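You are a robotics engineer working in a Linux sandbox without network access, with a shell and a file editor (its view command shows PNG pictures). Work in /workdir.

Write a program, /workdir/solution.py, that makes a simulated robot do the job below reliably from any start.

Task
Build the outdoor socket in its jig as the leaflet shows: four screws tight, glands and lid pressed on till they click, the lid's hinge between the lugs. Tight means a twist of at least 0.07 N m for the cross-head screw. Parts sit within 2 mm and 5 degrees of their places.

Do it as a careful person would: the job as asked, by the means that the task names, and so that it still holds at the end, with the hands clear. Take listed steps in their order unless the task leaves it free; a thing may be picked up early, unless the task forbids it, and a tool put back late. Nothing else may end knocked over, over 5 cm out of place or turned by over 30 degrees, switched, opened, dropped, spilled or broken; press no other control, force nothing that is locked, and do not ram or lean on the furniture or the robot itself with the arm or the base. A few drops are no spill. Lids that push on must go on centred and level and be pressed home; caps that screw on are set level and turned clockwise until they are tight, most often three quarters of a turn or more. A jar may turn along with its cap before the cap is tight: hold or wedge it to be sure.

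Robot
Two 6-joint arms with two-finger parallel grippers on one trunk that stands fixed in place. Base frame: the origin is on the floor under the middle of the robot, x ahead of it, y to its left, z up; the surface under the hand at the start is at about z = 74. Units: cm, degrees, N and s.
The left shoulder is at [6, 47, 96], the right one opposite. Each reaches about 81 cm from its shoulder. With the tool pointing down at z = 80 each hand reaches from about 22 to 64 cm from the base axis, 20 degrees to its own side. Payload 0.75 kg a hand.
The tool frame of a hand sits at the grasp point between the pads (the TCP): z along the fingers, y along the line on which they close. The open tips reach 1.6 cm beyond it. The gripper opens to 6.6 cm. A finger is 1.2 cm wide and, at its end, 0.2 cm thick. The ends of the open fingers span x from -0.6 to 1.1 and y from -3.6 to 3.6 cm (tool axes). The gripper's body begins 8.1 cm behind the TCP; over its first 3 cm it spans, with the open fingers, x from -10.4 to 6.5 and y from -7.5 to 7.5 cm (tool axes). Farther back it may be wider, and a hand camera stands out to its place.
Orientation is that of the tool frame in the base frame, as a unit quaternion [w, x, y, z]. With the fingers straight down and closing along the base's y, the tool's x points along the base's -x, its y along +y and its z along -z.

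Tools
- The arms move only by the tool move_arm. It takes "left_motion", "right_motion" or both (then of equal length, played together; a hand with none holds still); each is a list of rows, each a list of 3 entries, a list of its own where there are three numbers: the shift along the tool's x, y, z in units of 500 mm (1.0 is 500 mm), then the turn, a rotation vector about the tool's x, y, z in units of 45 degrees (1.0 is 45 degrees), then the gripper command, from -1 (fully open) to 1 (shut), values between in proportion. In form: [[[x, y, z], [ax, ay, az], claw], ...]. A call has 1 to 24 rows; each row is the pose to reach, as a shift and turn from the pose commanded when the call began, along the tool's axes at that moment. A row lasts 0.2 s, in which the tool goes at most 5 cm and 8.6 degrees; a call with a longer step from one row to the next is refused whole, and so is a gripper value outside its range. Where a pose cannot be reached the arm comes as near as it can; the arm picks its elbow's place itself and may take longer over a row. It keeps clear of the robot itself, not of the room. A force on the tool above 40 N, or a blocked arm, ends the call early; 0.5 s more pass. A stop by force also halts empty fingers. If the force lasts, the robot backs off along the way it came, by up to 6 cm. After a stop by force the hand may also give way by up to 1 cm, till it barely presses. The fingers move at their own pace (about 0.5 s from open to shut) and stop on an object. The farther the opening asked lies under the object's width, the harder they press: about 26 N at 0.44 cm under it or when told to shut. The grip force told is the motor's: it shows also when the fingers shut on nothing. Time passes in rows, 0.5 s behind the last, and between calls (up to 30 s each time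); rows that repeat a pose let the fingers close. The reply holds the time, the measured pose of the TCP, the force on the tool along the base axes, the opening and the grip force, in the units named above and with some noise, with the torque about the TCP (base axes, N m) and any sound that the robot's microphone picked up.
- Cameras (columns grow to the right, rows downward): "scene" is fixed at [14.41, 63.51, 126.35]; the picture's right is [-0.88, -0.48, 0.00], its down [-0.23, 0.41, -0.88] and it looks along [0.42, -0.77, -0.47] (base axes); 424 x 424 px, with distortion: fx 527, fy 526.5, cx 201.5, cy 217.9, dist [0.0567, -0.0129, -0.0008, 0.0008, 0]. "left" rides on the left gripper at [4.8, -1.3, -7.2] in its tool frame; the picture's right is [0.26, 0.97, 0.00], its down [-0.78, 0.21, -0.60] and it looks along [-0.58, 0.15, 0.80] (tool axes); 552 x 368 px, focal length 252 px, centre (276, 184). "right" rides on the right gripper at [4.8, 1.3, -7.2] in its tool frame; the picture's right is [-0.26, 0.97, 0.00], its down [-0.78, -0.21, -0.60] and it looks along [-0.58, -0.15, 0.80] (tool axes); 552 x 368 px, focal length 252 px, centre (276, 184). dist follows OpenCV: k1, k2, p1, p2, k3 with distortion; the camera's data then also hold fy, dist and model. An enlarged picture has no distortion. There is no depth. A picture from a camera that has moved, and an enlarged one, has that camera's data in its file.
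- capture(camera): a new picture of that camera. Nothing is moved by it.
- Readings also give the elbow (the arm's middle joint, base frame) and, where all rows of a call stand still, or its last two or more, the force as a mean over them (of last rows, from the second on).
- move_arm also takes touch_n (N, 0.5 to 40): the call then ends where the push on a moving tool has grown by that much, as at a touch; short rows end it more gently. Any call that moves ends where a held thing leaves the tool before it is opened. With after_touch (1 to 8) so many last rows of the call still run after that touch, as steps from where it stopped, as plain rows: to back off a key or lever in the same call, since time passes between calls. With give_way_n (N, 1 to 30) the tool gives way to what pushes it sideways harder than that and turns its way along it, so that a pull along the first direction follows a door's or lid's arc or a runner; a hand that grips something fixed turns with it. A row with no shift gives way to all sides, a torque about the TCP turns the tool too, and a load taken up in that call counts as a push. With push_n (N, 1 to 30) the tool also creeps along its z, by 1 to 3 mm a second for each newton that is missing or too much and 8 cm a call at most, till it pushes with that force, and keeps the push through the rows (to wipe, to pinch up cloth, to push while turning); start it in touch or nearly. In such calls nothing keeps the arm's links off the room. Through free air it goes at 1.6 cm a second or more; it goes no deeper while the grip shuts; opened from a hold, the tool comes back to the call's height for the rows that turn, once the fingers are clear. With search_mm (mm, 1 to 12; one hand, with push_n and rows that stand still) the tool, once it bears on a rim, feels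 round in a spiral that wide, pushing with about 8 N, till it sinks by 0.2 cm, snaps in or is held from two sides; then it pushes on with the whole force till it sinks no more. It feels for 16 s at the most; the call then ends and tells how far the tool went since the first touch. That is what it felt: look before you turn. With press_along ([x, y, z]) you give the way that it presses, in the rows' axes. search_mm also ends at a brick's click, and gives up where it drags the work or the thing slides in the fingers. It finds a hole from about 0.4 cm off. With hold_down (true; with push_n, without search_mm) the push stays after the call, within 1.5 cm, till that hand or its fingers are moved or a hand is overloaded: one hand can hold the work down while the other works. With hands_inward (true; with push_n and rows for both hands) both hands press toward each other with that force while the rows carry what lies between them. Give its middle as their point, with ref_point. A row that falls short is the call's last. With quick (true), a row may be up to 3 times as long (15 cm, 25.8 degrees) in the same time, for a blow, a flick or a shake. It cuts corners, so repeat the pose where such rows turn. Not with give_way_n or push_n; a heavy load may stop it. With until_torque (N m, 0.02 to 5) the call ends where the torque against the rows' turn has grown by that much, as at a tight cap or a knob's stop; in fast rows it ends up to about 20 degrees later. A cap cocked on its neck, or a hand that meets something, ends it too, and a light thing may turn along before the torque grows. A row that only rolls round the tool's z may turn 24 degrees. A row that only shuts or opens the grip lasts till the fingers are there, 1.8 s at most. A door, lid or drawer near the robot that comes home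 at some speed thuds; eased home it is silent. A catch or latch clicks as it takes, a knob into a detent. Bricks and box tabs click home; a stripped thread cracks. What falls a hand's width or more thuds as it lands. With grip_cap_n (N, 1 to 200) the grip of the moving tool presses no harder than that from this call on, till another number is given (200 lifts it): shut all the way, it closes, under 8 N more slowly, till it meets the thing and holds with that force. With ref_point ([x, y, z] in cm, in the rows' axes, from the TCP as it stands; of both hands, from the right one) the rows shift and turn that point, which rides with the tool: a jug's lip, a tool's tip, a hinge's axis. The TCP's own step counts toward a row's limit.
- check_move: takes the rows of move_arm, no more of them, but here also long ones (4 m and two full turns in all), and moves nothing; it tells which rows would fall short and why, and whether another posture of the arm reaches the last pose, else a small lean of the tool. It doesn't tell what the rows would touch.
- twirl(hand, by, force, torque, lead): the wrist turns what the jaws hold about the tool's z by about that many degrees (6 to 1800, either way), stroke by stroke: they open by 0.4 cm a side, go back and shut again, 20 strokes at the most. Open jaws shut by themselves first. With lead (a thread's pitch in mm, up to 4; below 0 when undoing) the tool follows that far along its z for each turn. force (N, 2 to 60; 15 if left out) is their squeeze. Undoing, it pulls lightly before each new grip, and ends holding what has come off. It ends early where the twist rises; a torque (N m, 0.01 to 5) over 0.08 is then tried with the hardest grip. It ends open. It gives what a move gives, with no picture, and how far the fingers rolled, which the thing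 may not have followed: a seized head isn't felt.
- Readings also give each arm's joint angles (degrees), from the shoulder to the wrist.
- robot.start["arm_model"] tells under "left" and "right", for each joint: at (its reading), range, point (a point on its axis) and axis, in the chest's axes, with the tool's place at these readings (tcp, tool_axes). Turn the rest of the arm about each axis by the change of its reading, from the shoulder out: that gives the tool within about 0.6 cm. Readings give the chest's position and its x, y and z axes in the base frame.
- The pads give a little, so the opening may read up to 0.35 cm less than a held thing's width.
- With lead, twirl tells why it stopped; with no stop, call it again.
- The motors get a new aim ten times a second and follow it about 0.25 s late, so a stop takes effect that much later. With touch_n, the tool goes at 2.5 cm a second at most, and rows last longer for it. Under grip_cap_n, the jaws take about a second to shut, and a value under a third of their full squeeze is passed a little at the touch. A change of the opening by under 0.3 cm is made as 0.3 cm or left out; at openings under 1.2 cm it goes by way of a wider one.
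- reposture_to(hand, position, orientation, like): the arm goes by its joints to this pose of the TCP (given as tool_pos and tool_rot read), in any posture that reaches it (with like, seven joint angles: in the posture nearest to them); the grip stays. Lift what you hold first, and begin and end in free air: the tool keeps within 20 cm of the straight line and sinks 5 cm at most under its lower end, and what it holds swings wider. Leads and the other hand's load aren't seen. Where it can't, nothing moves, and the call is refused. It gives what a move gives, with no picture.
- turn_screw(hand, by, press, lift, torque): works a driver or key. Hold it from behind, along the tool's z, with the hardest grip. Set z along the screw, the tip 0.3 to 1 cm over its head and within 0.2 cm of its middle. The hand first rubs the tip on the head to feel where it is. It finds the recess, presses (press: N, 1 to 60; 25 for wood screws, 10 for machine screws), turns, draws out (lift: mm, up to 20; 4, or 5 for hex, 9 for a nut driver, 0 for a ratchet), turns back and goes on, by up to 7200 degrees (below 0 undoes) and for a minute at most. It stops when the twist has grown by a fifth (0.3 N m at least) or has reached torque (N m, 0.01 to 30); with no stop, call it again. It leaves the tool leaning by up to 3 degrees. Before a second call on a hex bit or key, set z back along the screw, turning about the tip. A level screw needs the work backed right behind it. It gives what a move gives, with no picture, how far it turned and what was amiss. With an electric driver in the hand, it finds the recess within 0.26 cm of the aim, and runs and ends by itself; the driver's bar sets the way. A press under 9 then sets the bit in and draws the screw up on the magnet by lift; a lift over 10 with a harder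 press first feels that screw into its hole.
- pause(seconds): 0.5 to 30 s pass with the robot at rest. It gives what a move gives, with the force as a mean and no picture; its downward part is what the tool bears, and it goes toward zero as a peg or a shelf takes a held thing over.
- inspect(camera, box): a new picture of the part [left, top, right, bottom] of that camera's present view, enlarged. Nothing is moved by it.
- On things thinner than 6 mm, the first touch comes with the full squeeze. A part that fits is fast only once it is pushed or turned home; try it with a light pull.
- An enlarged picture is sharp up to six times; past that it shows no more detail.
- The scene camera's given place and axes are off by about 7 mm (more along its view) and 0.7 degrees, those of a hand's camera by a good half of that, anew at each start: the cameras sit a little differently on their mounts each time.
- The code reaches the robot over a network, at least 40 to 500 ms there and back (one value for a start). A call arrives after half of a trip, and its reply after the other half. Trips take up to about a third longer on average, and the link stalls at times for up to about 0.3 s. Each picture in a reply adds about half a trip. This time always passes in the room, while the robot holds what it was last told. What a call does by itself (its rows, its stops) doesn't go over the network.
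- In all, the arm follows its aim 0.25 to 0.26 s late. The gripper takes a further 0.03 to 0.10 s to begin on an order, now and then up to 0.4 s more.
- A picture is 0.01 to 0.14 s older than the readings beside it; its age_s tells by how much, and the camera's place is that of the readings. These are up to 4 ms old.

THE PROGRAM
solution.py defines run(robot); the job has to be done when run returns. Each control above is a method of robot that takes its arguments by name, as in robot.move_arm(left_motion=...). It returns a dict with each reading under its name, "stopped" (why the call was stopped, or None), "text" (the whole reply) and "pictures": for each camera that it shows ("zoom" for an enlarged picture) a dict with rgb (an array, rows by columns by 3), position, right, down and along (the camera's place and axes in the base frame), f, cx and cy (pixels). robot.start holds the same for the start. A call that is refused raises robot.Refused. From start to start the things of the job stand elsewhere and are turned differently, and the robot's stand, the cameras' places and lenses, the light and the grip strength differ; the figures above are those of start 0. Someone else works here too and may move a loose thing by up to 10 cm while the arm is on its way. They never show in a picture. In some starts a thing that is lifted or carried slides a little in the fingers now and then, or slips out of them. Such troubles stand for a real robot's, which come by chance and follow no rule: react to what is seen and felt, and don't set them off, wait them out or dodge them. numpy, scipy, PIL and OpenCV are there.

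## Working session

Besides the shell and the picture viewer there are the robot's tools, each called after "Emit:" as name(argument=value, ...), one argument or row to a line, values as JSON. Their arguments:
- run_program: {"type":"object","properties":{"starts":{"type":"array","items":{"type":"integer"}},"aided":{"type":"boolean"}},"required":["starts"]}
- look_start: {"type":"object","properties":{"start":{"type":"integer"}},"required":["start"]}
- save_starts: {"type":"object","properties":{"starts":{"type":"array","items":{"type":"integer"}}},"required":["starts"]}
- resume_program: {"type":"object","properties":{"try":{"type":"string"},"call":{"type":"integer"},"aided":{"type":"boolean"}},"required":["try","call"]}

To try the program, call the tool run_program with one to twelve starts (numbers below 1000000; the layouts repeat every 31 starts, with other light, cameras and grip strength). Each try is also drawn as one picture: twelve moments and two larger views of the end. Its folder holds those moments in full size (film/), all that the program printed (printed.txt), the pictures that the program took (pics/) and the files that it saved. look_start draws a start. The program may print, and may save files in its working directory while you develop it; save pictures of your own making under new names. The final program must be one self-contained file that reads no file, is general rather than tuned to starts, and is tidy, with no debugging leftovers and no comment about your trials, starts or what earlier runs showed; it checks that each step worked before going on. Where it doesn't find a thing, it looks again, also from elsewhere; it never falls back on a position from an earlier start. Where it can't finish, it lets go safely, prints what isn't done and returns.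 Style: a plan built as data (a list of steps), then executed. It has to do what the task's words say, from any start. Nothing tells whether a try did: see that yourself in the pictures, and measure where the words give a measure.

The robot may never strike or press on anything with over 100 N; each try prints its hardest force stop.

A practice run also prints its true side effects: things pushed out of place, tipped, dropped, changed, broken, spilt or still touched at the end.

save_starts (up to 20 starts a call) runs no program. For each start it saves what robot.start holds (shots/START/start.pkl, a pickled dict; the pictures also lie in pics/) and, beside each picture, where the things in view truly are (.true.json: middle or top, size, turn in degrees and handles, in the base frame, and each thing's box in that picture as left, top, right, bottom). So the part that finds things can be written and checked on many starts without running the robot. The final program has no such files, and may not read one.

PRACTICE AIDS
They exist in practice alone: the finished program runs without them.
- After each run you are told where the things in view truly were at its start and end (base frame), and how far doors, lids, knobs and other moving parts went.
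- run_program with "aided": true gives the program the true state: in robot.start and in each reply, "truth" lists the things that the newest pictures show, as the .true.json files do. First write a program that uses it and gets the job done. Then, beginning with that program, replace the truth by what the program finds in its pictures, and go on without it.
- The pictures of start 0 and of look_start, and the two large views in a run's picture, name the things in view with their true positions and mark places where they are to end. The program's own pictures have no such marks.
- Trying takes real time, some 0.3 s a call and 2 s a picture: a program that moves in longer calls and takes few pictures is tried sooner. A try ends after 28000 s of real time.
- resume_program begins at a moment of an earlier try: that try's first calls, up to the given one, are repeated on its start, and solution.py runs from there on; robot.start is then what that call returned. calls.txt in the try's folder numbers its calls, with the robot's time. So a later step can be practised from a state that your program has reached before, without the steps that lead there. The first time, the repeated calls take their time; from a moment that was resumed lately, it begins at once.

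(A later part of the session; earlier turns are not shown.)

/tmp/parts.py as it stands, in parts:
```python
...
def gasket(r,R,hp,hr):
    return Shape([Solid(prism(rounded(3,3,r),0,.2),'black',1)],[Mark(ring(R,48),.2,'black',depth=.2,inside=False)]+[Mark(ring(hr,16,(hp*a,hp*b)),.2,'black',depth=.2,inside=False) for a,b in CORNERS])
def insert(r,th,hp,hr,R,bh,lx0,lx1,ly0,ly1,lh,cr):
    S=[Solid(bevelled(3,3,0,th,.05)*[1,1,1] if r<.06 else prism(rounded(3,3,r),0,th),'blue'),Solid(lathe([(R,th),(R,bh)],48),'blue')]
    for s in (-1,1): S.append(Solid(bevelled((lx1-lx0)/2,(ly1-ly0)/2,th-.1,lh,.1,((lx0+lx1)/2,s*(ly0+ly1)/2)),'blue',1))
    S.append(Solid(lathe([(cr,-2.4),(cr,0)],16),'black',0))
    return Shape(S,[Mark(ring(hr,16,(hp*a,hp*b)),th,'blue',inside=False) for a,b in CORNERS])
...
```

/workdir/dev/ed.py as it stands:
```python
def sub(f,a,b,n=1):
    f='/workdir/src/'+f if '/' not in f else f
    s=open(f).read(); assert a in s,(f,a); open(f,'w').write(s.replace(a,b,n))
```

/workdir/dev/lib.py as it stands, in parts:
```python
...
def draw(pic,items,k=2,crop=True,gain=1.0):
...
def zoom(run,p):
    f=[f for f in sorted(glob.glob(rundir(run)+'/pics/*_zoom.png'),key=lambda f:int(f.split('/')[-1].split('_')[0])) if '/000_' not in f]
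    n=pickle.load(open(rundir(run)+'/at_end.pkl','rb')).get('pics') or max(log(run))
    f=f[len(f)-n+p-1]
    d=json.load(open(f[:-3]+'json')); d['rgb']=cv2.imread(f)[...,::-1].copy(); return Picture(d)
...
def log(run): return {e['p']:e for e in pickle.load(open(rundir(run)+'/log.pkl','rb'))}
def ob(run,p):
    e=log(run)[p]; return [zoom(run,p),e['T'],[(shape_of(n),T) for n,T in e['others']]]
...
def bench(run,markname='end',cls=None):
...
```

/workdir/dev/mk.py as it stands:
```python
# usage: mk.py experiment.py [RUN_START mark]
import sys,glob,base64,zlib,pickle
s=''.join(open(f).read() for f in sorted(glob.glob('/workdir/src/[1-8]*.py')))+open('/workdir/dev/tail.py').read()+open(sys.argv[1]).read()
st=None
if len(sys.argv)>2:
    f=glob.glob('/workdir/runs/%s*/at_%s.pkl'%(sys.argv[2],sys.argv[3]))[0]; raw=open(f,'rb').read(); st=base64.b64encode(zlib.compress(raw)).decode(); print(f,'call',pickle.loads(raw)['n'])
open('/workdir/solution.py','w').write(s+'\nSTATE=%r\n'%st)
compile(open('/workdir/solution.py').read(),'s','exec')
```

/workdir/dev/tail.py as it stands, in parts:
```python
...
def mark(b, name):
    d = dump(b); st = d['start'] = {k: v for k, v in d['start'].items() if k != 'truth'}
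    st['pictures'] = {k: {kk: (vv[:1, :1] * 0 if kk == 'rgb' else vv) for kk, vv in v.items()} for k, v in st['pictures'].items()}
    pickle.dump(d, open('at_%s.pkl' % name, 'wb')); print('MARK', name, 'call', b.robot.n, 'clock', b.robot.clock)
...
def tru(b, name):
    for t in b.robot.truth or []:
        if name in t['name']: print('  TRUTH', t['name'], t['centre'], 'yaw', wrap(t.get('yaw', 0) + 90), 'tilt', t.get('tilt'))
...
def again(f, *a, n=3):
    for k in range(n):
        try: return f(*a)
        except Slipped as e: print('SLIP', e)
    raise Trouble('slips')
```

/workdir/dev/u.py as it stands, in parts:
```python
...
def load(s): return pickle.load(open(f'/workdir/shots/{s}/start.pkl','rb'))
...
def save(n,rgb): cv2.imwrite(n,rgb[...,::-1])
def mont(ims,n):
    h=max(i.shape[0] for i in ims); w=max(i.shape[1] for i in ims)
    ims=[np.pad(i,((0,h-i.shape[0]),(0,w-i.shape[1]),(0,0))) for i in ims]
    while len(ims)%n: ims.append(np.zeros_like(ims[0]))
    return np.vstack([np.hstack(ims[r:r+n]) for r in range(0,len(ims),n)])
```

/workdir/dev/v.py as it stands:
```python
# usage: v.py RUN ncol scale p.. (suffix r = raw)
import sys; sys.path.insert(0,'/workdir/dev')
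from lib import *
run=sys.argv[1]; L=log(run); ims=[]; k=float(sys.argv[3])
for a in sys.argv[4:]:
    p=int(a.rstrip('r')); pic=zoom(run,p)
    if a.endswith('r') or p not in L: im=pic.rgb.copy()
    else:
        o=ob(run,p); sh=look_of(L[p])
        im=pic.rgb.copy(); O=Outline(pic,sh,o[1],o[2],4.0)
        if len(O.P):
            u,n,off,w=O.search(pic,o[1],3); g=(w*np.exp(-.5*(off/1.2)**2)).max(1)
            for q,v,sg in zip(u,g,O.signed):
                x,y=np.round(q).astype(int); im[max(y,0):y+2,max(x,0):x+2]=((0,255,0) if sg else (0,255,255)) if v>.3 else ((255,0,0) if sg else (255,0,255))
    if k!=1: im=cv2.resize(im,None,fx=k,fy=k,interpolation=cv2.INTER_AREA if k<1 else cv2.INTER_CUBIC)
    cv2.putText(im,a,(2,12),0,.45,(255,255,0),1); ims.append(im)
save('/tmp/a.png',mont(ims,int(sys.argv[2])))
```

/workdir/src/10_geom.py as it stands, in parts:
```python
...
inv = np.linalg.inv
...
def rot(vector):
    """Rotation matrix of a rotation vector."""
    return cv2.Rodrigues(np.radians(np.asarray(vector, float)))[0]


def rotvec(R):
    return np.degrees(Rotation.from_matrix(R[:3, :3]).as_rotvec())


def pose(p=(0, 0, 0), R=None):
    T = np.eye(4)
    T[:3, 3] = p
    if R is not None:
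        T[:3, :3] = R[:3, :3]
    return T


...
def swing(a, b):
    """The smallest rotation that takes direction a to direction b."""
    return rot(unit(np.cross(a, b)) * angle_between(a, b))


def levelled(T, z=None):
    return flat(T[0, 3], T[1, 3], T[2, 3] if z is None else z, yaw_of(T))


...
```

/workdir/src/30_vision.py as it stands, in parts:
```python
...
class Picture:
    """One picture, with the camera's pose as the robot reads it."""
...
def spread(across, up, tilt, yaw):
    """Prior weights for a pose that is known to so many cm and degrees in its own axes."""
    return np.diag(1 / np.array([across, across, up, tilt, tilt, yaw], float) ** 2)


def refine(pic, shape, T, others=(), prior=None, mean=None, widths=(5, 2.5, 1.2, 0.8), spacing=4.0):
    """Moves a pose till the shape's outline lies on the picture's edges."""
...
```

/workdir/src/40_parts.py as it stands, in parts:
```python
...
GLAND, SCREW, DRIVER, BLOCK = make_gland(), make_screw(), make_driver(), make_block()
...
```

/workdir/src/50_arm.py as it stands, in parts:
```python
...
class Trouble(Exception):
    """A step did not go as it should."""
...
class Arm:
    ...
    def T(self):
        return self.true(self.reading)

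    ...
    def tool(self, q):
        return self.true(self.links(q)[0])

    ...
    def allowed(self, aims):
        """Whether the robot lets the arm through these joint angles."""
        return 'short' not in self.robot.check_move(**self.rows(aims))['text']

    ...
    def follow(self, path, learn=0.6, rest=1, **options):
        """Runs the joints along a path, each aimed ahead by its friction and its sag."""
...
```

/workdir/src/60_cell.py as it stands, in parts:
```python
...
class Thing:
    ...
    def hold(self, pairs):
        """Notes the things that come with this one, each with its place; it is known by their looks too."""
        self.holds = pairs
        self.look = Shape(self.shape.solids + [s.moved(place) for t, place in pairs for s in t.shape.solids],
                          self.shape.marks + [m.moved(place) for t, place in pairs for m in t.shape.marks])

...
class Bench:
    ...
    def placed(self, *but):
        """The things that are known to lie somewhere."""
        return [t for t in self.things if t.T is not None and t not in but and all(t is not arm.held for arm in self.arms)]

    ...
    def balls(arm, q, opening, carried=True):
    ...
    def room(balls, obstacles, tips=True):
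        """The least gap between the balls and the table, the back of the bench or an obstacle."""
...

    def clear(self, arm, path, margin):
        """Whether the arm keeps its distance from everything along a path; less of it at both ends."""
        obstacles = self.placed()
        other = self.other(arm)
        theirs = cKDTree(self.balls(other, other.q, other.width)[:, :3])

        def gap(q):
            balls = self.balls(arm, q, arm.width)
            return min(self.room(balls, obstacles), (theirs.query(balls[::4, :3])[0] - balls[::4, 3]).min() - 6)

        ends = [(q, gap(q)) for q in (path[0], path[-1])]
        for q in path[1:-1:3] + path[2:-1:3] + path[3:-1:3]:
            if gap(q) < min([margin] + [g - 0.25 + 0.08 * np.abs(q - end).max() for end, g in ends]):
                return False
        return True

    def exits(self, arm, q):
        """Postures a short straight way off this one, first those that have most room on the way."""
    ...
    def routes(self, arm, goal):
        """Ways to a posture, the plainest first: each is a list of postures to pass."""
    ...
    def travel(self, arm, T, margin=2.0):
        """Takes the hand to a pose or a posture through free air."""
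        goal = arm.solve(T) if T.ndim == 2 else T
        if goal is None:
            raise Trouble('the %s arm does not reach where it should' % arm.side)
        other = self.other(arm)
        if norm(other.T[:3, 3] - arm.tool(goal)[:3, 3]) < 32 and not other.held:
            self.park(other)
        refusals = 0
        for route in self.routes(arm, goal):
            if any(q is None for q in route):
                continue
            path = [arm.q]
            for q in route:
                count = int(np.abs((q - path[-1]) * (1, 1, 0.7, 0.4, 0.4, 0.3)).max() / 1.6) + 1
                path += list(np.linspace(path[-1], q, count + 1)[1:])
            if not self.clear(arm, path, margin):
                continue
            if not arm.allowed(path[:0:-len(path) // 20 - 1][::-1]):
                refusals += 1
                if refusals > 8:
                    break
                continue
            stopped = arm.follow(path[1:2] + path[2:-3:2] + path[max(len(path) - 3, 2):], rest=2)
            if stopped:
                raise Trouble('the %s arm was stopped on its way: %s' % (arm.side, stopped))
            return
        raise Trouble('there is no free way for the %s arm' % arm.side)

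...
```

```bash
cd /workdir; export OMP_NUM_THREADS=1 OPENBLAS_NUM_THREADS=1; cat runs/025*/printed.txt | tail -20; cat > /tmp/t.py <<'E'
import sys; sys.path.insert(0,'/workdir/dev')
from lib import *
b=bench('025'); arm=b.right
print(arm.q, arm.T[:3,3], arm.width, b.left.T[:3,3])
for t in b.placed(): print(t.name, round(float(b.room(b.balls(arm,arm.q,arm.width),[t])),2))
for p in b.exits(arm,arm.q)[:8]:
    print((arm.tool(p)-arm.T)[:3,3], [round(float(b.room(b.balls(arm,q,arm.width),b.placed())),2) for q in np.linspace(arm.q,p,8)], np.abs(p-arm.q).max())
E
python3 /tmp/t.py
```

```text
[173] plan ('left gland', 'right', 30, 'F', array([32.,  0.]), -60, array([ 0.5 ,  0.  , -0.87]), False)
TROUBLE there is no free way for the right arm
MARK end call 174 clock 277.1
[ 24.667 -32.169  77.267  72.121  44.04   55.212] [ 50.587 -12.379  78.408] 2.95 [ 28.008  30.108 106.2  ]
jig 1.39
stand 1.08
electric driver 0.12
box 1.39
insert 1.39
lid 1.39
gasket 1.39
terminal strip 1.39
right gland 1.39
left gland 1.39
screw 1 1.39
screw 2 1.39
screw 3 1.39
screw 4 1.39
tool block 0.73
gasket rest 1.39
[-2.309 -2.309  2.309] [0.12, -0.23, -0.18, 0.03, 0.37, 0.73, 1.09, 1.46] 9.320150924192177
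[-0.  4.  0.] [0.12, 0.12, 0.41, 0.37, 0.06, -0.14, -0.33, -0.35] 5.700144737321743
[-2.828 -2.828  0.   ] [0.12, 0.12, 0.13, 0.08, 0.08, 0.08, 0.09, 0.09] 10.629336435201097
[-2.828  0.     2.828] [0.12, -0.31, -0.05, 0.35, 0.63, 1.04, 1.28, 0.99] 8.031103707855436
[-2.828  2.828  0.   ] [0.12, 0.11, 0.17, 0.24, 0.08, -0.15, -0.23, -0.06] 4.694758944802505
[2.828 2.828 0.   ] [0.12, 0.12, 0.12, 0.39, -0.02, -0.33, -0.29, -0.07] 12.199495316264361
[-0. -4.  0.] [0.12, 0.12, 0.12, 0.11, -0.07, -0.06, -0.51, -0.46] 4.693017323855756
[-2.309  2.309  2.309] [0.12, -0.22, -0.0, 0.35, 0.69, 0.47, 0.15, -0.0] 4.499728291949957
```

```bash
cd /workdir; export OMP_NUM_THREADS=1 OPENBLAS_NUM_THREADS=1; cat > /tmp/p.py <<'E'
import sys; sys.path.insert(0,'/workdir/dev')
from ed import sub
f='src/60_cell.py'
sub(f,'''    def clear(self, arm, path, margin):
        """Whether the arm keeps its distance from everything along a path; less of it at both ends."""''','''    def crowding(self, arm, path, margin, limit):
        """By how much the arm comes nearer to anything than `margin` (less at both ends); counted up to `limit`."""''')
sub(f,'''        for q in path[1:-1:3] + path[2:-1:3] + path[3:-1:3]:
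            if gap(q) < min([margin] + [g - 0.25 + 0.08 * np.abs(q - end).max() for end, g in ends]):
                return False
        return True
''','''        worst = 0.0
        for q in path[1:-1:3] + path[2:-1:3] + path[3:-1:3]:
            worst = max(worst, min([margin] + [g - 0.25 + 0.08 * np.abs(q - end).max() for end, g in ends]) - gap(q))
            if worst > limit:
                break
        return worst

    def paths(self, arm, goal, margin):
        """Paths of joint angles to a posture: those with room to spare, and after them the least narrow ones."""
        narrow, limit = [], 0.5
        for route in self.routes(arm, goal):
            if any(q is None for q in route):
                continue
            path = [arm.q]
            for q in route:
                count = int(np.abs((q - path[-1]) * (1, 1, 0.7, 0.4, 0.4, 0.3)).max() / 1.6) + 1
                path += list(np.linspace(path[-1], q, count + 1)[1:])
            lack = self.crowding(arm, path, margin, limit)
            if lack == 0:
                yield path
            elif lack < limit:
                narrow, limit = [path] + narrow, lack
        yield from narrow
''')
sub(f,'''        refusals = 0
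        for route in self.routes(arm, goal):
            if any(q is None for q in route):
                continue
            path = [arm.q]
            for q in route:
                count = int(np.abs((q - path[-1]) * (1, 1, 0.7, 0.4, 0.4, 0.3)).max() / 1.6) + 1
                path += list(np.linspace(path[-1], q, count + 1)[1:])
            if not self.clear(arm, path, margin):
                continue
            if not arm.allowed(path[:0:-len(path) // 20 - 1][::-1]):
                refusals += 1
                if refusals > 8:
                    break
                continue
            stopped = arm.follow(path[1:2] + path[2:-3:2] + path[max(len(path) - 3, 2):], rest=2)
            if stopped:
                raise Trouble('the %s arm was stopped on its way: %s' % (arm.side, stopped))
            return
''','''        for path in itertools.islice(self.paths(arm, goal, margin), 9):
            if arm.allowed(path[:0:-len(path) // 20 - 1][::-1]):
                stopped = arm.follow(path[1:2] + path[2:-3:2] + path[max(len(path) - 3, 2):], rest=2)
                if stopped:
                    raise Trouble('the %s arm was stopped on its way: %s' % (arm.side, stopped))
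                return
''')
E
python3 /tmp/p.py; cat > dev/e4.py <<'E'
def experiment(b):
    again(b.seat_gland,b.glands[0]); tru(b,'gland'); mark(b,'gland0')
    again(b.seat_gland,b.glands[1]); tru(b,'gland'); mark(b,'gland1')
    again(b.seat_flat,b.gasket,1.0); tru(b,'gasket'); mark(b,'gasket')
    b.jig.hold(b.jig.holds+[(b.gasket,inv(b.jig.T)@b.gasket.T)])
    again(b.seat_flat,b.insert,3.5); tru(b,'insert'); mark(b,'insert')
E
python3 dev/mk.py dev/e4.py 023 strip
```

```text
/workdir/runs/023_start18/at_strip.pkl call 126
```

Emit:
resume_program(
  try="023_start18",
  call=126,
  aided=true,
)

```text
start 18: the program ran to its end; ended at 345 s after 87 calls; force stops 0; side effects: none; picture: runs/026_start18/film.png
truly, at the start (base frame, cm): large socket box middle [41.2, 9.0, 76.5], turned 131.0 degrees; terminal strip middle [38.4, -3.5, 74.7], turned 76.0 degrees; large gasket middle [44.5, 32.6, 75.4], turned -95.0 degrees; large socket insert middle [36.5, -11.1, 76.2], turned 169.0 degrees; large cable gland middle [45.9, -25.0, 75.5], turned 96.0 degrees; large cable gland middle [46.6, -32.2, 75.5], turned 96.0 degrees; cross-head screw middle [41.6, -23.6, 75.2], turned 96.0 degrees; cross-head screw middle [41.9, -27.2, 75.2], turned 96.0 degrees; large socket lid middle [46.6, 22.0, 74.6], turned 105.0 degrees; electric cross screwdriver middle [60.5, -20.8, 89.9], turned -88.0 degrees; way bar (green end pushed in: it drives in; red: o middle [60.0, -20.8, 84.8], slid to 0.5 (shut -0.5, open 0.5); screw stand middle [44.3, -28.9, 74.6], turned -84.0 degrees; cross screwdriver middle [60.8, -29.1, 84.1], turned -88.0 degrees; electric cross screwdriver shaft middle [60.5, -20.8, 79.5], turned to -0.0 degrees (shut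 0.0, open 360.0); tool block middle [60.7, -25.0, 77.5], turned -88.0 degrees; gasket rest middle [44.5, 32.6, 74.6], turned -95.0 degrees
truly, at the end (base frame, cm): large socket box middle [50.4, -5.0, 77.9], turned 90.0 degrees; terminal strip middle [50.3, -5.0, 76.4], turned 0.0 degrees; large gasket middle [44.5, 32.6, 75.4], turned -95.0 degrees; large socket insert middle [36.5, -11.1, 76.2], turned 169.0 degrees; large cable gland middle [46.6, -23.7, 75.5], turned 83.0 degrees; large cable gland middle [47.7, -30.6, 75.5], turned 84.0 degrees; cross-head screw middle [42.3, -22.5, 75.2], turned 100.0 degrees; cross-head screw middle [42.8, -26.0, 75.2], turned 106.0 degrees; cross-head screw middle [43.3, -29.6, 75.2], turned 98.0 degrees; cross-head screw middle [43.8, -33.2, 75.2], turned 110.0 degrees; large socket lid middle [46.6, 22.0, 74.6], turned 105.0 degrees; screw stand middle [45.2, -27.6, 74.6], turned -81.0 degrees; cross screwdriver middle [60.8, -29.1, 84.1], turned -88.0 degrees; tool block middle [60.7, -25.0, 77.5], turned -88.0 degrees; way bar (green end pushed in: it drives in; red: o middle [60.0, -20.8, 84.8], slid to 0.5 (shut -0.5, open 0.5); electric cross screwdriver middle [60.5, -20.8, 89.9], turned -88.0 degrees
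truly, parts that move: way bar (green end pushed in: it drives in; red: o slides from -5 (shut) to 5 (open) mm: 5 at the start, 5 to 5 on the way, 5 at the end; electric cross screwdriver shaft turns from 0 (shut) to 360 (open) degrees: -0 at the start, -0 to -0 on the way, -0 at the end
right gland 0.85 n377 reach 0.3 d [-0.01  0.03 -0.02] [-0.1  0.4 -0. ]
[151] settle (array([ 0.15, -0.01,  0.02]), array([ 0.13, -0.06,  0.07]))
[154] pick (False, 3.0, None)
[154] plan ('right gland', 'right', 37, 'F', array([50.62, -7.66]), -120, array([ 0.3 ,  0.8 , -0.52]), True)
  [158 p9] r sees stand 0.62 n356 reach 2.1 d [0.24 0.6  0.66] [-0.8 -3.   1.1]
[158] pick (False, 3.0, None)
  [162 p11] r sees jig 0.78 n547 reach 3.8 d [-1.7  -0.93 -1.23] [-1.2  3.6 -0.6]
  [163 p12] r sees stand 0.79 n578 reach 1.0 d [-0.01 -0.01 -0.07] [0.1 0.  0.1]
[163] plan ('right gland', 'right', 37, 'F', array([50.62, -7.66]), -127, array([ 0.23,  0.8 , -0.56]), True)
  [168 p13] r sees stand 0.62 n386 reach 3.4 d [-0.68 -0.2   0.54] [-0.1 -5.3  2.1]
[168] pick (False, 3.0, None)
  [173 p15] r sees jig 0.72 n529 reach 0.6 d [-0.07 -0.27 -0.4 ] [-0.5  0.3 -0.1]
  [174 p16] r sees stand 0.78 n474 reach 1.0 d [-0.1   0.05  0.23] [ 1.1 -1.1  0.3]
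[174] plan ('right gland', 'right', 37, 'F', array([50.62, -7.66]), -120, array([ 0.3 ,  0.8 , -0.52]), True)
  [179 p17] r sees stand 0.62 n377 reach 3.4 d [-0.49  0.3  -0.08] [-1.  -3.8  2. ]
[179] pick (False, 3.0, None)
  [184 p19] r sees jig 0.66 n642 reach 0.4 d [-0.52 -0.75 -0.97] [-1.1  0.4  0. ]
  [185 p20] r sees stand 0.00 n0 reach 1.0 d [ 2.26 -0.76 -3.34] [-1.2  0.2 -1.6]
  [186 p21] r sees stand 0.79 n483 reach 1.0 d [-0.13  0.04  0.26] [ 1.3 -1.4  0.4]
[186] plan ('right gland', 'right', 37, 'F', array([50.62, -7.66]), -127, array([ 0.23,  0.8 , -0.56]), True)
  [191 p22] r sees stand 0.61 n380 reach 3.4 d [-0.52  0.15  0.09] [-0.6 -5.6  2. ]
[191] pick (False, 3.0, None)
  [196 p24] r sees jig 0.43 n536 reach 0.3 d [ 0.19 -0.82 -0.09] [-0.2 -0.2  0.3]
  [197 p25] r sees stand 0.80 n467 reach 1.0 d [-0.08  0.05  0.24] [ 1.2 -1.2  0.4]
[197] plan ('right gland', 'right', 37, 'F', array([50.62, -7.66]), -127, array([ 0.23,  0.8 , -0.56]), True)
  [202 p26] r sees stand 0.61 n387 reach 3.4 d [-0.55  0.09  0.04] [-0.7 -5.   1.9]
[202] pick (False, 3.0, None)
  [207 p28] r sees jig 0.73 n597 reach 0.3 d [-0.05 -0.52 -0.85] [-1.   0.1 -0.1]
  [208 p29] r sees stand 0.79 n482 reach 1.0 d [-0.12  0.06  0.32] [ 1.5 -0.7  0.5]
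[208] plan ('right gland', 'right', 37, 'F', array([50.62, -7.66]), -127, array([ 0.23,  0.8 , -0.56]), True)
  [213 p30] r sees stand 0.61 n376 reach 3.4 d [-0.44  0.27 -0.01] [-0.9 -3.7  2. ]
[213] pick (False, 3.0, None)
TROUBLE could not get hold of the right gland
MARK end call 213 clock 344.8
```

```bash
cd /workdir; export OMP_NUM_THREADS=1 OPENBLAS_NUM_THREADS=1; head -22 runs/026*/printed.txt; python3 dev/v.py 026 3 0.9 1 2 3 7 8 9 
```

```text
[126] plan ('right gland', 'right', 37, 'F', array([50.62, -7.66]), -135, array([ 0.3 ,  0.8 , -0.52]), True)
  [132 p1] r sees stand 0.73 n296 reach 3.4 d [ 1.03 -0.08  0.39] [ 0.4 -7.3  1.3]
  [133 p2] r sees right gland 0.80 n159 reach 1.1 d [-0.04  0.13 -0.41] [ 0.1 -0.3  1.7]
  [135 p3] r sees right gland 0.74 n309 reach 0.9 d [ 0.24  0.36 -0.1 ] [1.5 0.4 0.1]
  [137 p4] r sees right gland 0.79 n369 reach 0.4 d [ 0.01 -0.01 -0.01] [0.3 0.4 0. ]
[138] settle (array([0.08, 0.04, 0.08]), array([-0.18, -0.33, -0.01]))
[141] pick (False, 3.0, None)
[141] plan ('right gland', 'right', 37, 'F', array([50.62, -7.66]), -142, array([ 0.3 ,  0.8 , -0.52]), True)
  [145 p5] r sees stand 0.70 n324 reach 1.6 d [0.77 0.5  0.19] [-1.5  1.9  1.8]
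  [146 p6] r sees right gland 0.78 n195 reach 1.1 d [ 0.    0.07 -0.24] [-0.1 -0.2  2.3]
  [148 p7] r sees right gland 0.84 n296 reach 0.8 d [ 0.4   0.07 -0.05] [ 0.4  0.7 -0.6]
  [150 p8] r sees right gland 0.85 n377 reach 0.3 d [-0.01  0.03 -0.02] [-0.1  0.4 -0. ]
[151] settle (array([ 0.15, -0.01,  0.02]), array([ 0.13, -0.06,  0.07]))
[154] pick (False, 3.0, None)
[154] plan ('right gland', 'right', 37, 'F', array([50.62, -7.66]), -120, array([ 0.3 ,  0.8 , -0.52]), True)
  [158 p9] r sees stand 0.62 n356 reach 2.1 d [0.24 0.6  0.66] [-0.8 -3.   1.1]
[158] pick (False, 3.0, None)
  [162 p11] r sees jig 0.78 n547 reach 3.8 d [-1.7  -0.93 -1.23] [-1.2  3.6 -0.6]
  [163 p12] r sees stand 0.79 n578 reach 1.0 d [-0.01 -0.01 -0.07] [0.1 0.  0.1]
[163] plan ('right gland', 'right', 37, 'F', array([50.62, -7.66]), -127, array([ 0.23,  0.8 , -0.56]), True)
  [168 p13] r sees stand 0.62 n386 reach 3.4 d [-0.68 -0.2   0.54] [-0.1 -5.3  2.1]
[168] pick (False, 3.0, None)
```

View /tmp/a.png

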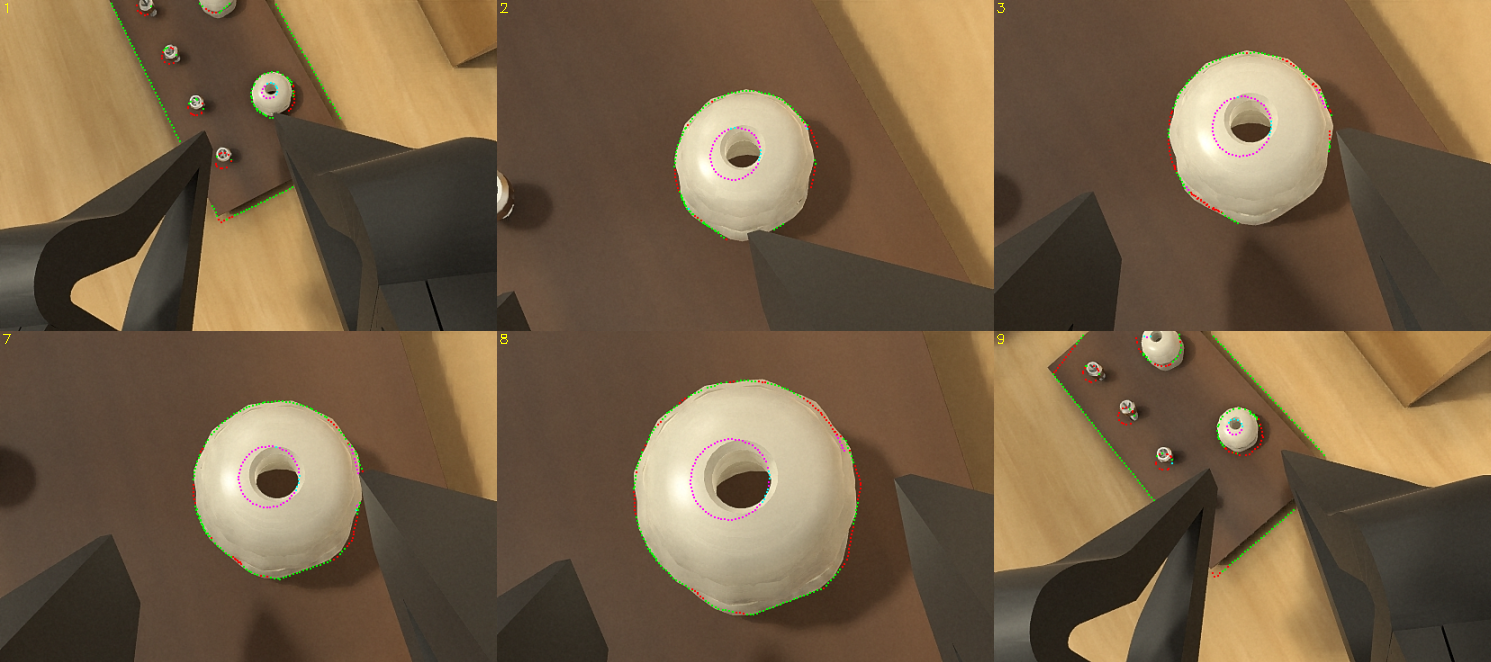

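```bash
cd /workdir; export OMP_NUM_THREADS=1 OPENBLAS_NUM_THREADS=1; cat > /tmp/t.py <<'E'
import sys; sys.path.insert(0,'/workdir/dev')
from lib import *
L=log('026')
for t in L[1]['truth']: print(t)
for p in (1,5,9,12,13,16,17): 
    e=L[p]; print(p,e['name'],rotvec(e['tilt']),e['shift'], e['q'])
E
python3 /tmp/t.py; sed -n 126,156p runs/026*/calls.txt | cut -c1-200;  python3 dev/v.py 026 2 1.6 9 12 13 16
```

```text
{'name': 'large socket box', 'centre': [50.4, -5.0, 77.9], 'size': [6.0, 6.0, 5.0], 'yaw': 90.0, 'tilt': 0, 'foot_top_z': [75.4, 80.4]}
{'name': 'terminal strip', 'centre': [50.3, -5.0, 76.4], 'size': [3.4, 1.6, 1.4], 'yaw': 0.0, 'tilt': 0, 'foot_top_z': [75.7, 77.1]}
{'name': 'large gasket', 'centre': [44.5, 32.6, 75.4], 'size': [6.0, 6.0, 0.2], 'yaw': -95.0, 'tilt': 0, 'foot_top_z': [75.3, 75.5]}
{'name': 'large socket insert', 'centre': [36.5, -11.1, 76.2], 'size': [6.0, 6.2, 4.4], 'yaw': 169.0, 'tilt': 0, 'foot_top_z': [74.0, 78.4]}
{'name': 'large cable gland', 'centre': [45.9, -25.0, 75.5], 'size': [2.4, 2.4, 2.3], 'yaw': 96.0, 'tilt': 0, 'foot_top_z': [74.4, 76.7]}
{'name': 'large cable gland', 'centre': [46.6, -32.2, 75.5], 'size': [2.4, 2.4, 2.3], 'yaw': 96.0, 'tilt': 0, 'foot_top_z': [74.4, 76.7]}
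{'name': 'cross-head screw', 'centre': [41.6, -23.6, 75.2], 'size': [0.9, 0.9, 2.0], 'yaw': 96.0, 'tilt': 0, 'foot_top_z': [74.2, 76.2]}
{'name': 'cross-head screw', 'centre': [41.9, -27.2, 75.2], 'size': [0.9, 0.9, 2.0], 'yaw': 96.0, 'tilt': 0, 'foot_top_z': [74.2, 76.2]}
{'name': 'cross-head screw', 'centre': [42.3, -30.8, 75.2], 'size': [0.9, 0.9, 2.0], 'yaw': 96.0, 'tilt': 0, 'foot_top_z': [74.2, 76.2]}
{'name': 'cross-head screw', 'centre': [42.7, -34.4, 75.2], 'size': [0.9, 0.9, 2.0], 'yaw': 96.0, 'tilt': 0, 'foot_top_z': [74.2, 76.2]}
{'name': 'large socket lid', 'centre': [46.6, 22.0, 74.6], 'size': [5.3, 6.4, 1.2], 'yaw': 105.0, 'tilt': 0, 'foot_top_z': [74.0, 75.2]}
{'name': 'screw stand', 'centre': [44.3, -28.9, 74.6], 'size': [17.0, 9.0, 1.3], 'yaw': -84.0, 'tilt': 0, 'foot_top_z': [74.0, 75.3]}
{'name': 'cross screwdriver', 'centre': [60.8, -29.1, 84.1], 'size': [3.2, 2.8, 19.0], 'yaw': -88.0, 'tilt': 1, 'foot_top_z': [74.6, 93.6]}
{'name': 'tool block', 'centre': [60.7, -25.0, 77.5], 'size': [19.0, 7.0, 7.0], 'yaw': -88.0, 'tilt': 0, 'foot_top_z': [74.0, 81.0]}
{'name': 'way bar (green end pushed in: it drives in; red: o', 'centre': [60.0, -20.8, 84.8], 'moves': 'slides', 'axis': [-1.0, -0.03, -0.01], 'now': 0.5, 'shut_open': [-0.5, 0.5]}
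{'name': 'electric cross screwdriver shaft', 'centre': [60.5, -20.8, 79.5], 'moves': 'turns', 'axis': [-0.01, 0.0, 1.0], 'pivot': [60.6, -20.7, 74.6], 'now': -0.0, 'shut_open': [0.0, 360.0]}
1 stand [0.503 1.616 1.056] [ 0.267  0.002 -0.002] [ -0.363 -53.878 108.873  58.708  43.958  51.993]
5 stand [-1.757  8.357  0.863] [0.267 0.002 0.17 ] [ -1.413 -52.076 108.411  65.9    42.991  39.276]
9 stand [-0.474  5.621  0.93 ] [0.267 0.002 0.161] [  1.347 -54.332 111.801  74.46   35.966  45.415]
12 stand [0.714 2.038 1.545] [0.13  0.108 0.228] [ 54.341 -65.562  63.296  -5.914  87.915  56.627]
13 stand [0.329 2.17  1.538] [ 0.13   0.108 -0.088] [  3.136 -53.549 109.293  69.306  35.194  56.955]
16 stand [0.785 1.893 1.638] [0.067 0.102 0.167] [ 53.27  -63.501  59.522  -3.256  92.218  55.617]
17 stand [-0.473  2.838  1.61 ] [ 0.067  0.102 -0.447] [  2.305 -54.587 110.576  70.629  36.161  53.873]
126 197.9 s inspect
127 201.2 s move_arm
128 201.5 s check_move
129 205.8 s move_arm
130 210.2 s move_arm
131 214.4 s move_arm
132 214.6 s inspect
133 215.2 s inspect
134 217.4 s move_arm
135 217.6 s inspect
136 219.3 s move_arm
137 219.5 s inspect
138 222.1 s move_arm
139 224.0 s move_arm
140 225.9 s move_arm
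141 227.8 s move_arm
142 230.3 s move_arm
143 230.5 s check_move
144 232.4 s move_arm
145 232.6 s inspect
146 233.2 s inspect
147 235.5 s move_arm
148 235.6 s inspect
149 237.3 s move_arm
150 237.5 s inspect
151 240.1 s move_arm
152 242.0 s move_arm
153 243.9 s move_arm
154 245.8 s move_arm
155 248.3 s move_arm
156 248.5 s check_move
```

View /tmp/a.png

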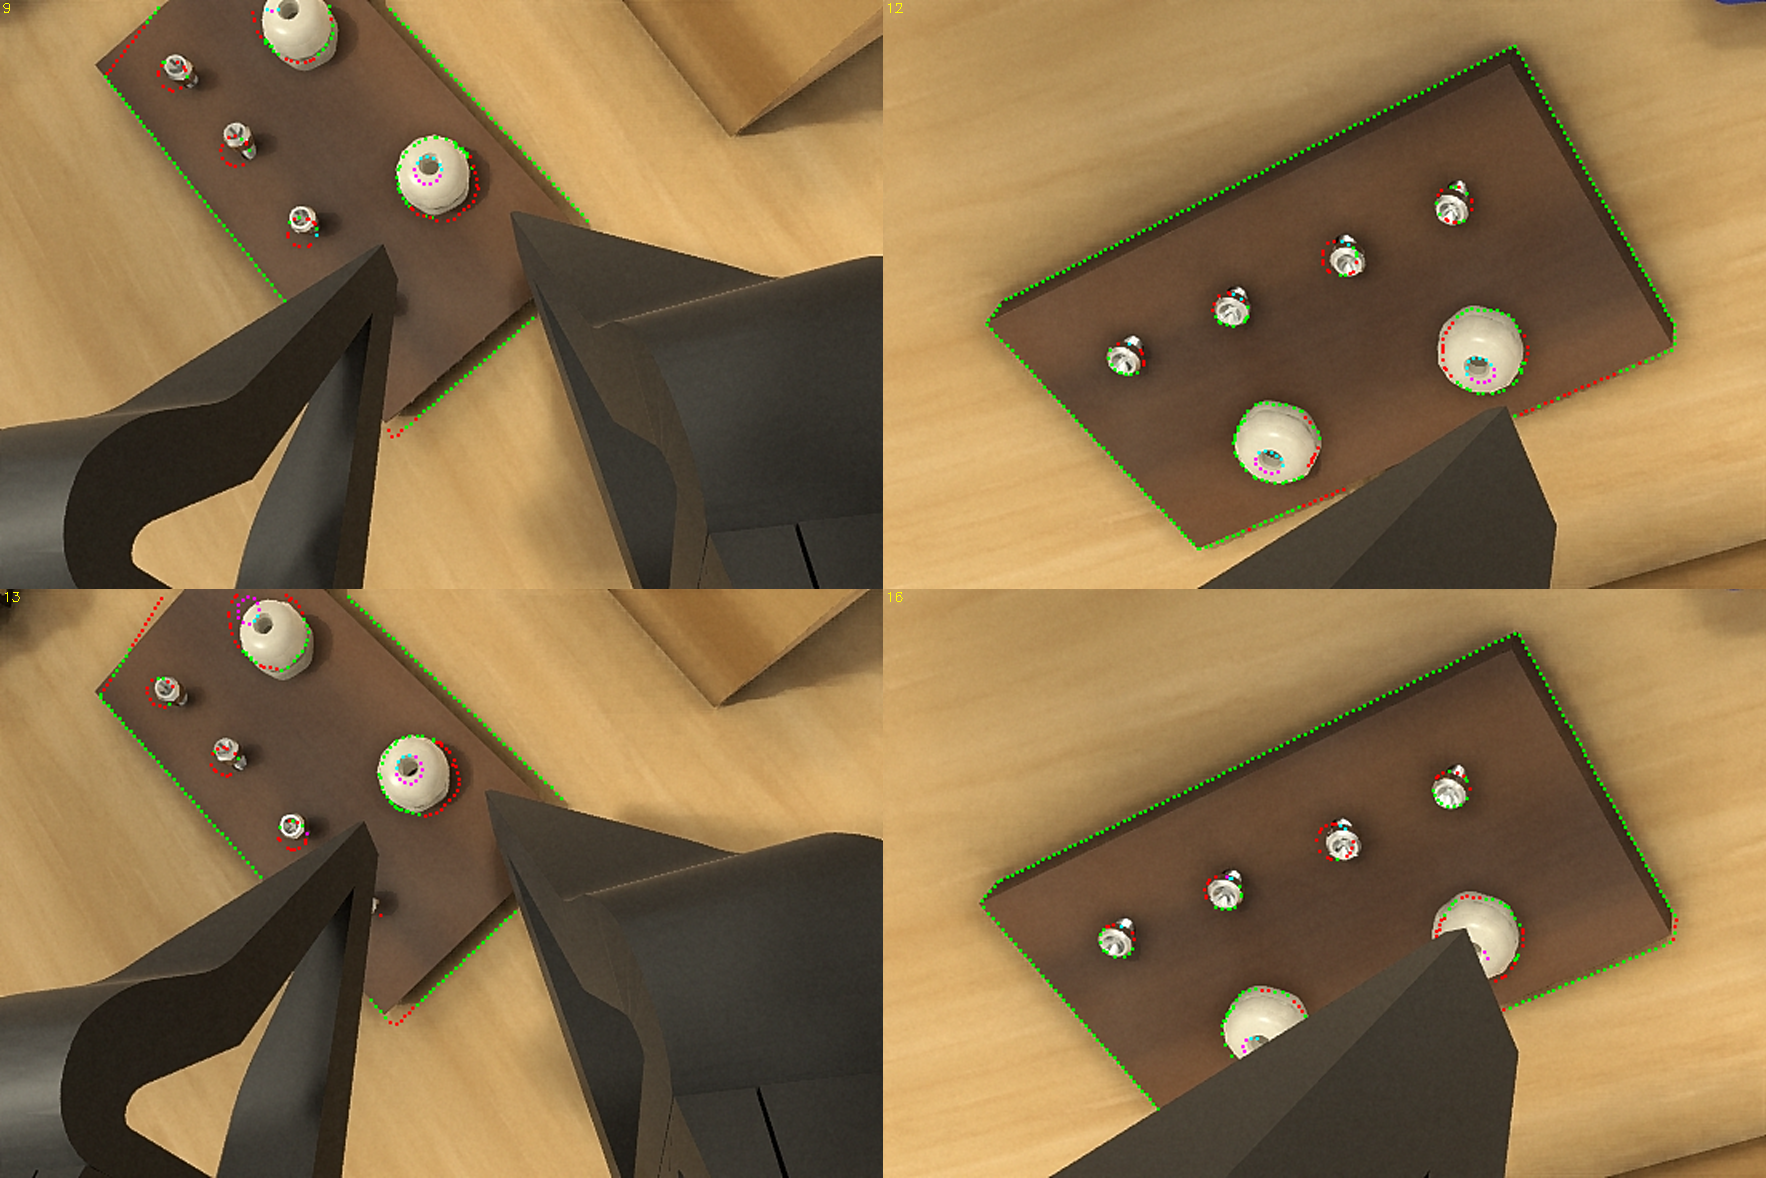

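```bash
cd /workdir; export OMP_NUM_THREADS=1 OPENBLAS_NUM_THREADS=1; cat > /tmp/t.py <<'E'
import sys; sys.path.insert(0,'/workdir/dev')
from lib import *
for run in ('023',):
  L=log(run)
  for p,e in L.items():
    if e['name'] in ('jig','box','stand'):
        W=e['cam']@e['T']; t=swing(W[:3,2],Z)@e['tilt']
        print(p,e['side'][0],e['name'],round(e['score'],2),rotvec(t).round(1),e['q'].round(0))
pic=zoom('026',9)
for y in range(228,246,1): c=pic.smooth[y,283]; print(y,c.round(0),np.log(c+10)@(0.3,-1.3,1.0))
E
python3 /tmp/t.py
```

```text
2 r jig 0.68 [1.3 1.8 0. ] [ 52. -62.  59.  -0.  93.  52.]
3 r stand 0.81 [0.3 5.1 1.5] [ 52. -62.  59.  -0.  93.  52.]
5 r box 0.91 [1.1 2.  1.5] [ 52. -62.  59.  -0.  93.  52.]
11 r jig 0.74 [1.8 1.3 1.5] [ 34. -81.  82.  -1.  86.  36.]
13 l jig 0.87 [-0.7 -1.5  0. ] [-53. -62.  59.  -0.  94. -52.]
16 r box 0.94 [0.4 1.9 1.5] [  62.  -20.   30.  -12.   61. -154.]
17 r box 0.8 [0.2 1.4 1.5] [  61.  -18.   29.  -11.   58. -155.]
18 r box 0.71 [0.7 0.6 1.5] [  61.  -15.   22.  -10.   62. -156.]
19 r jig 0.93 [0.2 1.9 1.5] [  55.  -28.   31.  -20.   75. -121.]
20 r box 0.73 [0.4 1.8 1.1] [  50.  -31.   42.  -21.   65. -123.]
21 r jig 0.95 [0.4 2.  1.1] [  50.  -31.   42.  -21.   65. -123.]
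22 r box 0.72 [0.2 2.2 0.7] [  50.  -30.   41.  -21.   64. -122.]
23 r jig 0.96 [0.4 2.  0.7] [  50.  -30.   41.  -21.   64. -122.]
24 r box 0.71 [0.7 1.9 0.8] [  50.  -30.   42.  -21.   64. -123.]
25 r jig 0.97 [0.4 2.  0.8] [  50.  -30.   42.  -21.   64. -123.]
26 r jig 0.92 [0.3 1.9 0.8] [  50.  -28.   43.  -22.   61. -120.]
27 r box 0.7 [0.4 1.7 0.7] [  50.  -28.   43.  -22.   61. -120.]
31 r jig 0.82 [0.4 1.9 0.7] [  49.  -27.   39.  -19.   66. -123.]
33 r jig 0.8 [0.5 1.9 0.8] [  49.  -27.   40.  -19.   65. -124.]
35 r jig 0.8 [0.6 1.9 0.8] [  48.  -23.   36.  -14.   67. -127.]
37 r jig 0.78 [0.6 1.9 0.9] [  48.  -23.   36.  -14.   67. -127.]
39 r jig 0.72 [0.6 1.9 0.9] [  48.  -21.   38.  -14.   62. -126.]
41 r jig 0.72 [0.6 2.  0.7] [  48.  -21.   38.  -14.   62. -127.]
43 r jig 0.83 [0.7 2.  0.7] [  47.  -22.   38.  -14.   62. -127.]
45 r jig 0.81 [0.6 1.9 0.7] [  48.  -21.   37.  -13.   63. -127.]
46 r box 0.83 [0.5 1.6 0.7] [  48.  -25.   35.  -13.   69. -128.]
51 r jig 0.71 [ 1.7 -1.1  1. ] [ 20. -39.  88.  81.  48.  45.]
53 r jig 0.58 [ 1.7 -0.8 -0.8] [ 25. -31.  77.  77.  45.  51.]
55 r jig 0.56 [ 2.2 -0.7 -0.2] [ 26. -31.  77.  78.  43.  51.]
57 r jig 0.59 [ 2.2 -0.7 -0.4] [ 26. -31.  76.  73.  43.  56.]
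58 r jig 0.51 [ 1.9 -0.6 -0.4] [ 25. -32.  77.  72.  44.  55.]
228 [58. 42. 28.] -0.2460668563842776
229 [46. 32. 16.] -0.3965905427932741
230 [47. 35. 17.] -0.42371737957000777
231 [49. 37. 19.] -0.42230858802795446
232 [52. 39. 21.] -0.40602707862854004
233 [58. 44. 25.] -0.3810819149017335
234 [66. 50. 29.] -0.3561775207519533
235 [71. 54. 32.] -0.3476583957672119
236 [75. 57. 34.] -0.34881205558776873
237 [80. 61. 36.] -0.35389051437377983
238 [87. 67. 41.] -0.3454339027404787
239 [96. 74. 46.] -0.337652635574341
240 [102.  78.  48.] -0.3489295005798345
241 [110.  84.  51.] -0.3629596710205085
242 [124.  97.  60.] -0.35688657760620135
243 [141. 112.  71.] -0.34505677223205566
244 [151. 121.  76.] -0.3556508064270023
245 [157. 125.  78.] -0.3650641441345215
```

```bash
cd /workdir; cat > dev/e5.py <<'E'
def experiment(b):
    r=b.robot
    print(r.start.keys()); print(r.pause(seconds=0.5)['text'])
    r.inspect(camera='right',box=[150,120,426,304])
E
python3 dev/mk.py dev/e5.py 023 strip
```

```text
/workdir/runs/023_start18/at_strip.pkl call 126
```

Emit:
resume_program(
  try="026_start18",
  call=139,
)

```text
start 18: the program ran to its end; ended at 226 s after 2 calls; force stops 0; side effects: os gland1 is still touched; picture: runs/027_start18/film.png
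truly, at the start (base frame, cm): large socket box middle [41.2, 9.0, 76.5], turned 131.0 degrees; terminal strip middle [38.4, -3.5, 74.7], turned 76.0 degrees; large gasket middle [44.5, 32.6, 75.4], turned -95.0 degrees; large socket insert middle [36.5, -11.1, 76.2], turned 169.0 degrees; large cable gland middle [45.9, -25.0, 75.5], turned 96.0 degrees; large cable gland middle [46.6, -32.2, 75.5], turned 96.0 degrees; cross-head screw middle [41.6, -23.6, 75.2], turned 96.0 degrees; cross-head screw middle [41.9, -27.2, 75.2], turned 96.0 degrees; large socket lid middle [46.6, 22.0, 74.6], turned 105.0 degrees; electric cross screwdriver middle [60.5, -20.8, 89.9], turned -88.0 degrees; way bar (green end pushed in: it drives in; red: o middle [60.0, -20.8, 84.8], slid to 0.5 (shut -0.5, open 0.5); screw stand middle [44.3, -28.9, 74.6], turned -84.0 degrees; cross screwdriver middle [60.8, -29.1, 84.1], turned -88.0 degrees; electric cross screwdriver shaft middle [60.5, -20.8, 79.5], turned to -0.0 degrees (shut 0.0, open 360.0); tool block middle [60.7, -25.0, 77.5], turned -88.0 degrees; gasket rest middle [44.5, 32.6, 74.6], turned -95.0 degrees
truly, at the end (base frame, cm): large socket box middle [50.4, -5.0, 77.9], turned 90.0 degrees; terminal strip middle [50.3, -5.0, 76.4], turned 0.0 degrees; large gasket middle [44.5, 32.6, 75.4], turned -95.0 degrees; large socket insert middle [36.5, -11.1, 76.2], turned 169.0 degrees; large cable gland middle [46.4, -24.5, 75.5], turned 84.0 degrees; large cable gland middle [47.1, -31.6, 75.5], turned 95.0 degrees; cross-head screw middle [42.0, -23.1, 75.2], turned 96.0 degrees; cross-head screw middle [42.3, -26.7, 75.2], turned 99.0 degrees; cross-head screw middle [42.8, -30.3, 75.2], turned 95.0 degrees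; large socket lid middle [46.6, 22.0, 74.6], turned 105.0 degrees; screw stand middle [44.7, -28.4, 74.6], turned -84.0 degrees; tool block middle [60.7, -25.0, 77.5], turned -88.0 degrees; cross screwdriver middle [60.8, -29.1, 84.1], turned -88.0 degrees; way bar (green end pushed in: it drives in; red: o middle [60.0, -20.8, 84.8], slid to 0.5 (shut -0.5, open 0.5); electric cross screwdriver middle [60.5, -20.8, 89.9], turned -88.0 degrees; spring clip middle [45.4, 43.4, 77.7], turned -90.0 degrees
truly, parts that move: way bar (green end pushed in: it drives in; red: o slides from -5 (shut) to 5 (open) mm: 5 at the start, 5 to 5 on the way, 5 at the end; electric cross screwdriver shaft turns from 0 (shut) to 360 (open) degrees: -0 at the start, -0 to -0 on the way, -0 at the end
dict_keys(['stopped', 'text', 'clock', 'left_tool_pos', 'left_tool_rot', 'left_wrist_force', 'left_moment', 'left_grip_width', 'left_finger_force', 'left_joint angles', 'left_elbow', 'right_tool_pos', 'right_tool_rot', 'right_wrist_force', 'right_moment', 'right_grip_width', 'right_finger_force', 'right_joint angles', 'right_elbow', 'chest position', 'chest axes', 'pictures', 'arm_model'])
clock: 225.7
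left_tool_pos: [28.19, 30.12, 106.08]
left_tool_rot: [0.034, 0.163, 0.986, -0.005]
left_wrist_force: [0.1, -0.3, -0.4]
left_mean force: [0.11, 0.13, 0.18]
left_moment: [0.0, -0.02, -0.01]
left_grip_width: 6.6
left_finger_force: 0.1
left_joint angles: [38.2, -17.6, 0.0, 108.4, -1.3, 85.6, 19.5]
left_elbow: [3.3, 49.1, 126.38]
right_tool_pos: [45.49, -33.14, 77.19]
right_tool_rot: [-0.161, 0.725, 0.59, 0.316]
right_wrist_force: [-1.5, -1.2, 1.2]
right_mean force: [-1.34, -0.78, 1.0]
right_moment: [0.03, 0.0, -0.01]
right_grip_width: 0.0
right_finger_force: 17.8
right_joint angles: [2.9, 30.6, 0.0, 122.1, 82.5, 36.7, 31.1]
right_elbow: [26.41, -46.0, 118.82]
chest position: [-0.0, -0.01, 96.01]
chest axes: [[1.0, 0.0, 0.0], [0.0, 1.0, 0.0], [0.0, 0.0, 1.0]]
MARK end call 128 clock 225.7
```

```bash
cd /workdir; export OMP_NUM_THREADS=1 OPENBLAS_NUM_THREADS=1; ls runs/027*/pics | tail -5; cat > /tmp/t.py <<'E'
import sys; sys.path.insert(0,'/workdir/dev')
from lib import *
f=sorted(glob.glob('runs/027*/pics/*zoom.png'))[-1]
d=json.load(open(f[:-3]+'json')); d['rgb']=cv2.imread(f)[...,::-1].copy(); pic=Picture(d)
L=log('026'); ims=[pic.rgb]
for p in (4,8):
    e=L[p]; o=ob('026',p)
    print('in tool',(e['camera']@e['T'])[:3,3], (e['camera']@e['T'])[:3,2])
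    W=e['cam']@e['T']; W2=pose(W[:3,3],(e['tilt']@rot([1.7,-1.0,0]).T)@levelled(W)[:3,:3])
    for T0 in (inv(e['cam'])@W2,):
        fit=refine(o[0],GLAND,T0,o[2],spread(.3,.3,.3,5),widths=(8,5,3,2))
        print(fit.score,'in tool',(e['camera']@fit.T)[:3,3], (e['camera']@fit.T)[:3,2])
        ims.append(draw(o[0],[(GLAND,fit.T)]+o[2],1,False))
save('/tmp/a.png',mont(ims,3))
E
python3 /tmp/t.py
```

```text
173_zoom.json
173_zoom.png
in tool [-0.247 -0.137  3.831] [ 0.601  0.008 -0.799]
0.8501692476167773 in tool [-0.286 -0.197  3.846] [ 0.673  0.151 -0.724]
in tool [-0.009 -0.045  3.721] [ 0.6    0.005 -0.8  ]
0.8134409066601498 in tool [-0.001 -0.088  3.665] [ 0.622  0.122 -0.773]
```

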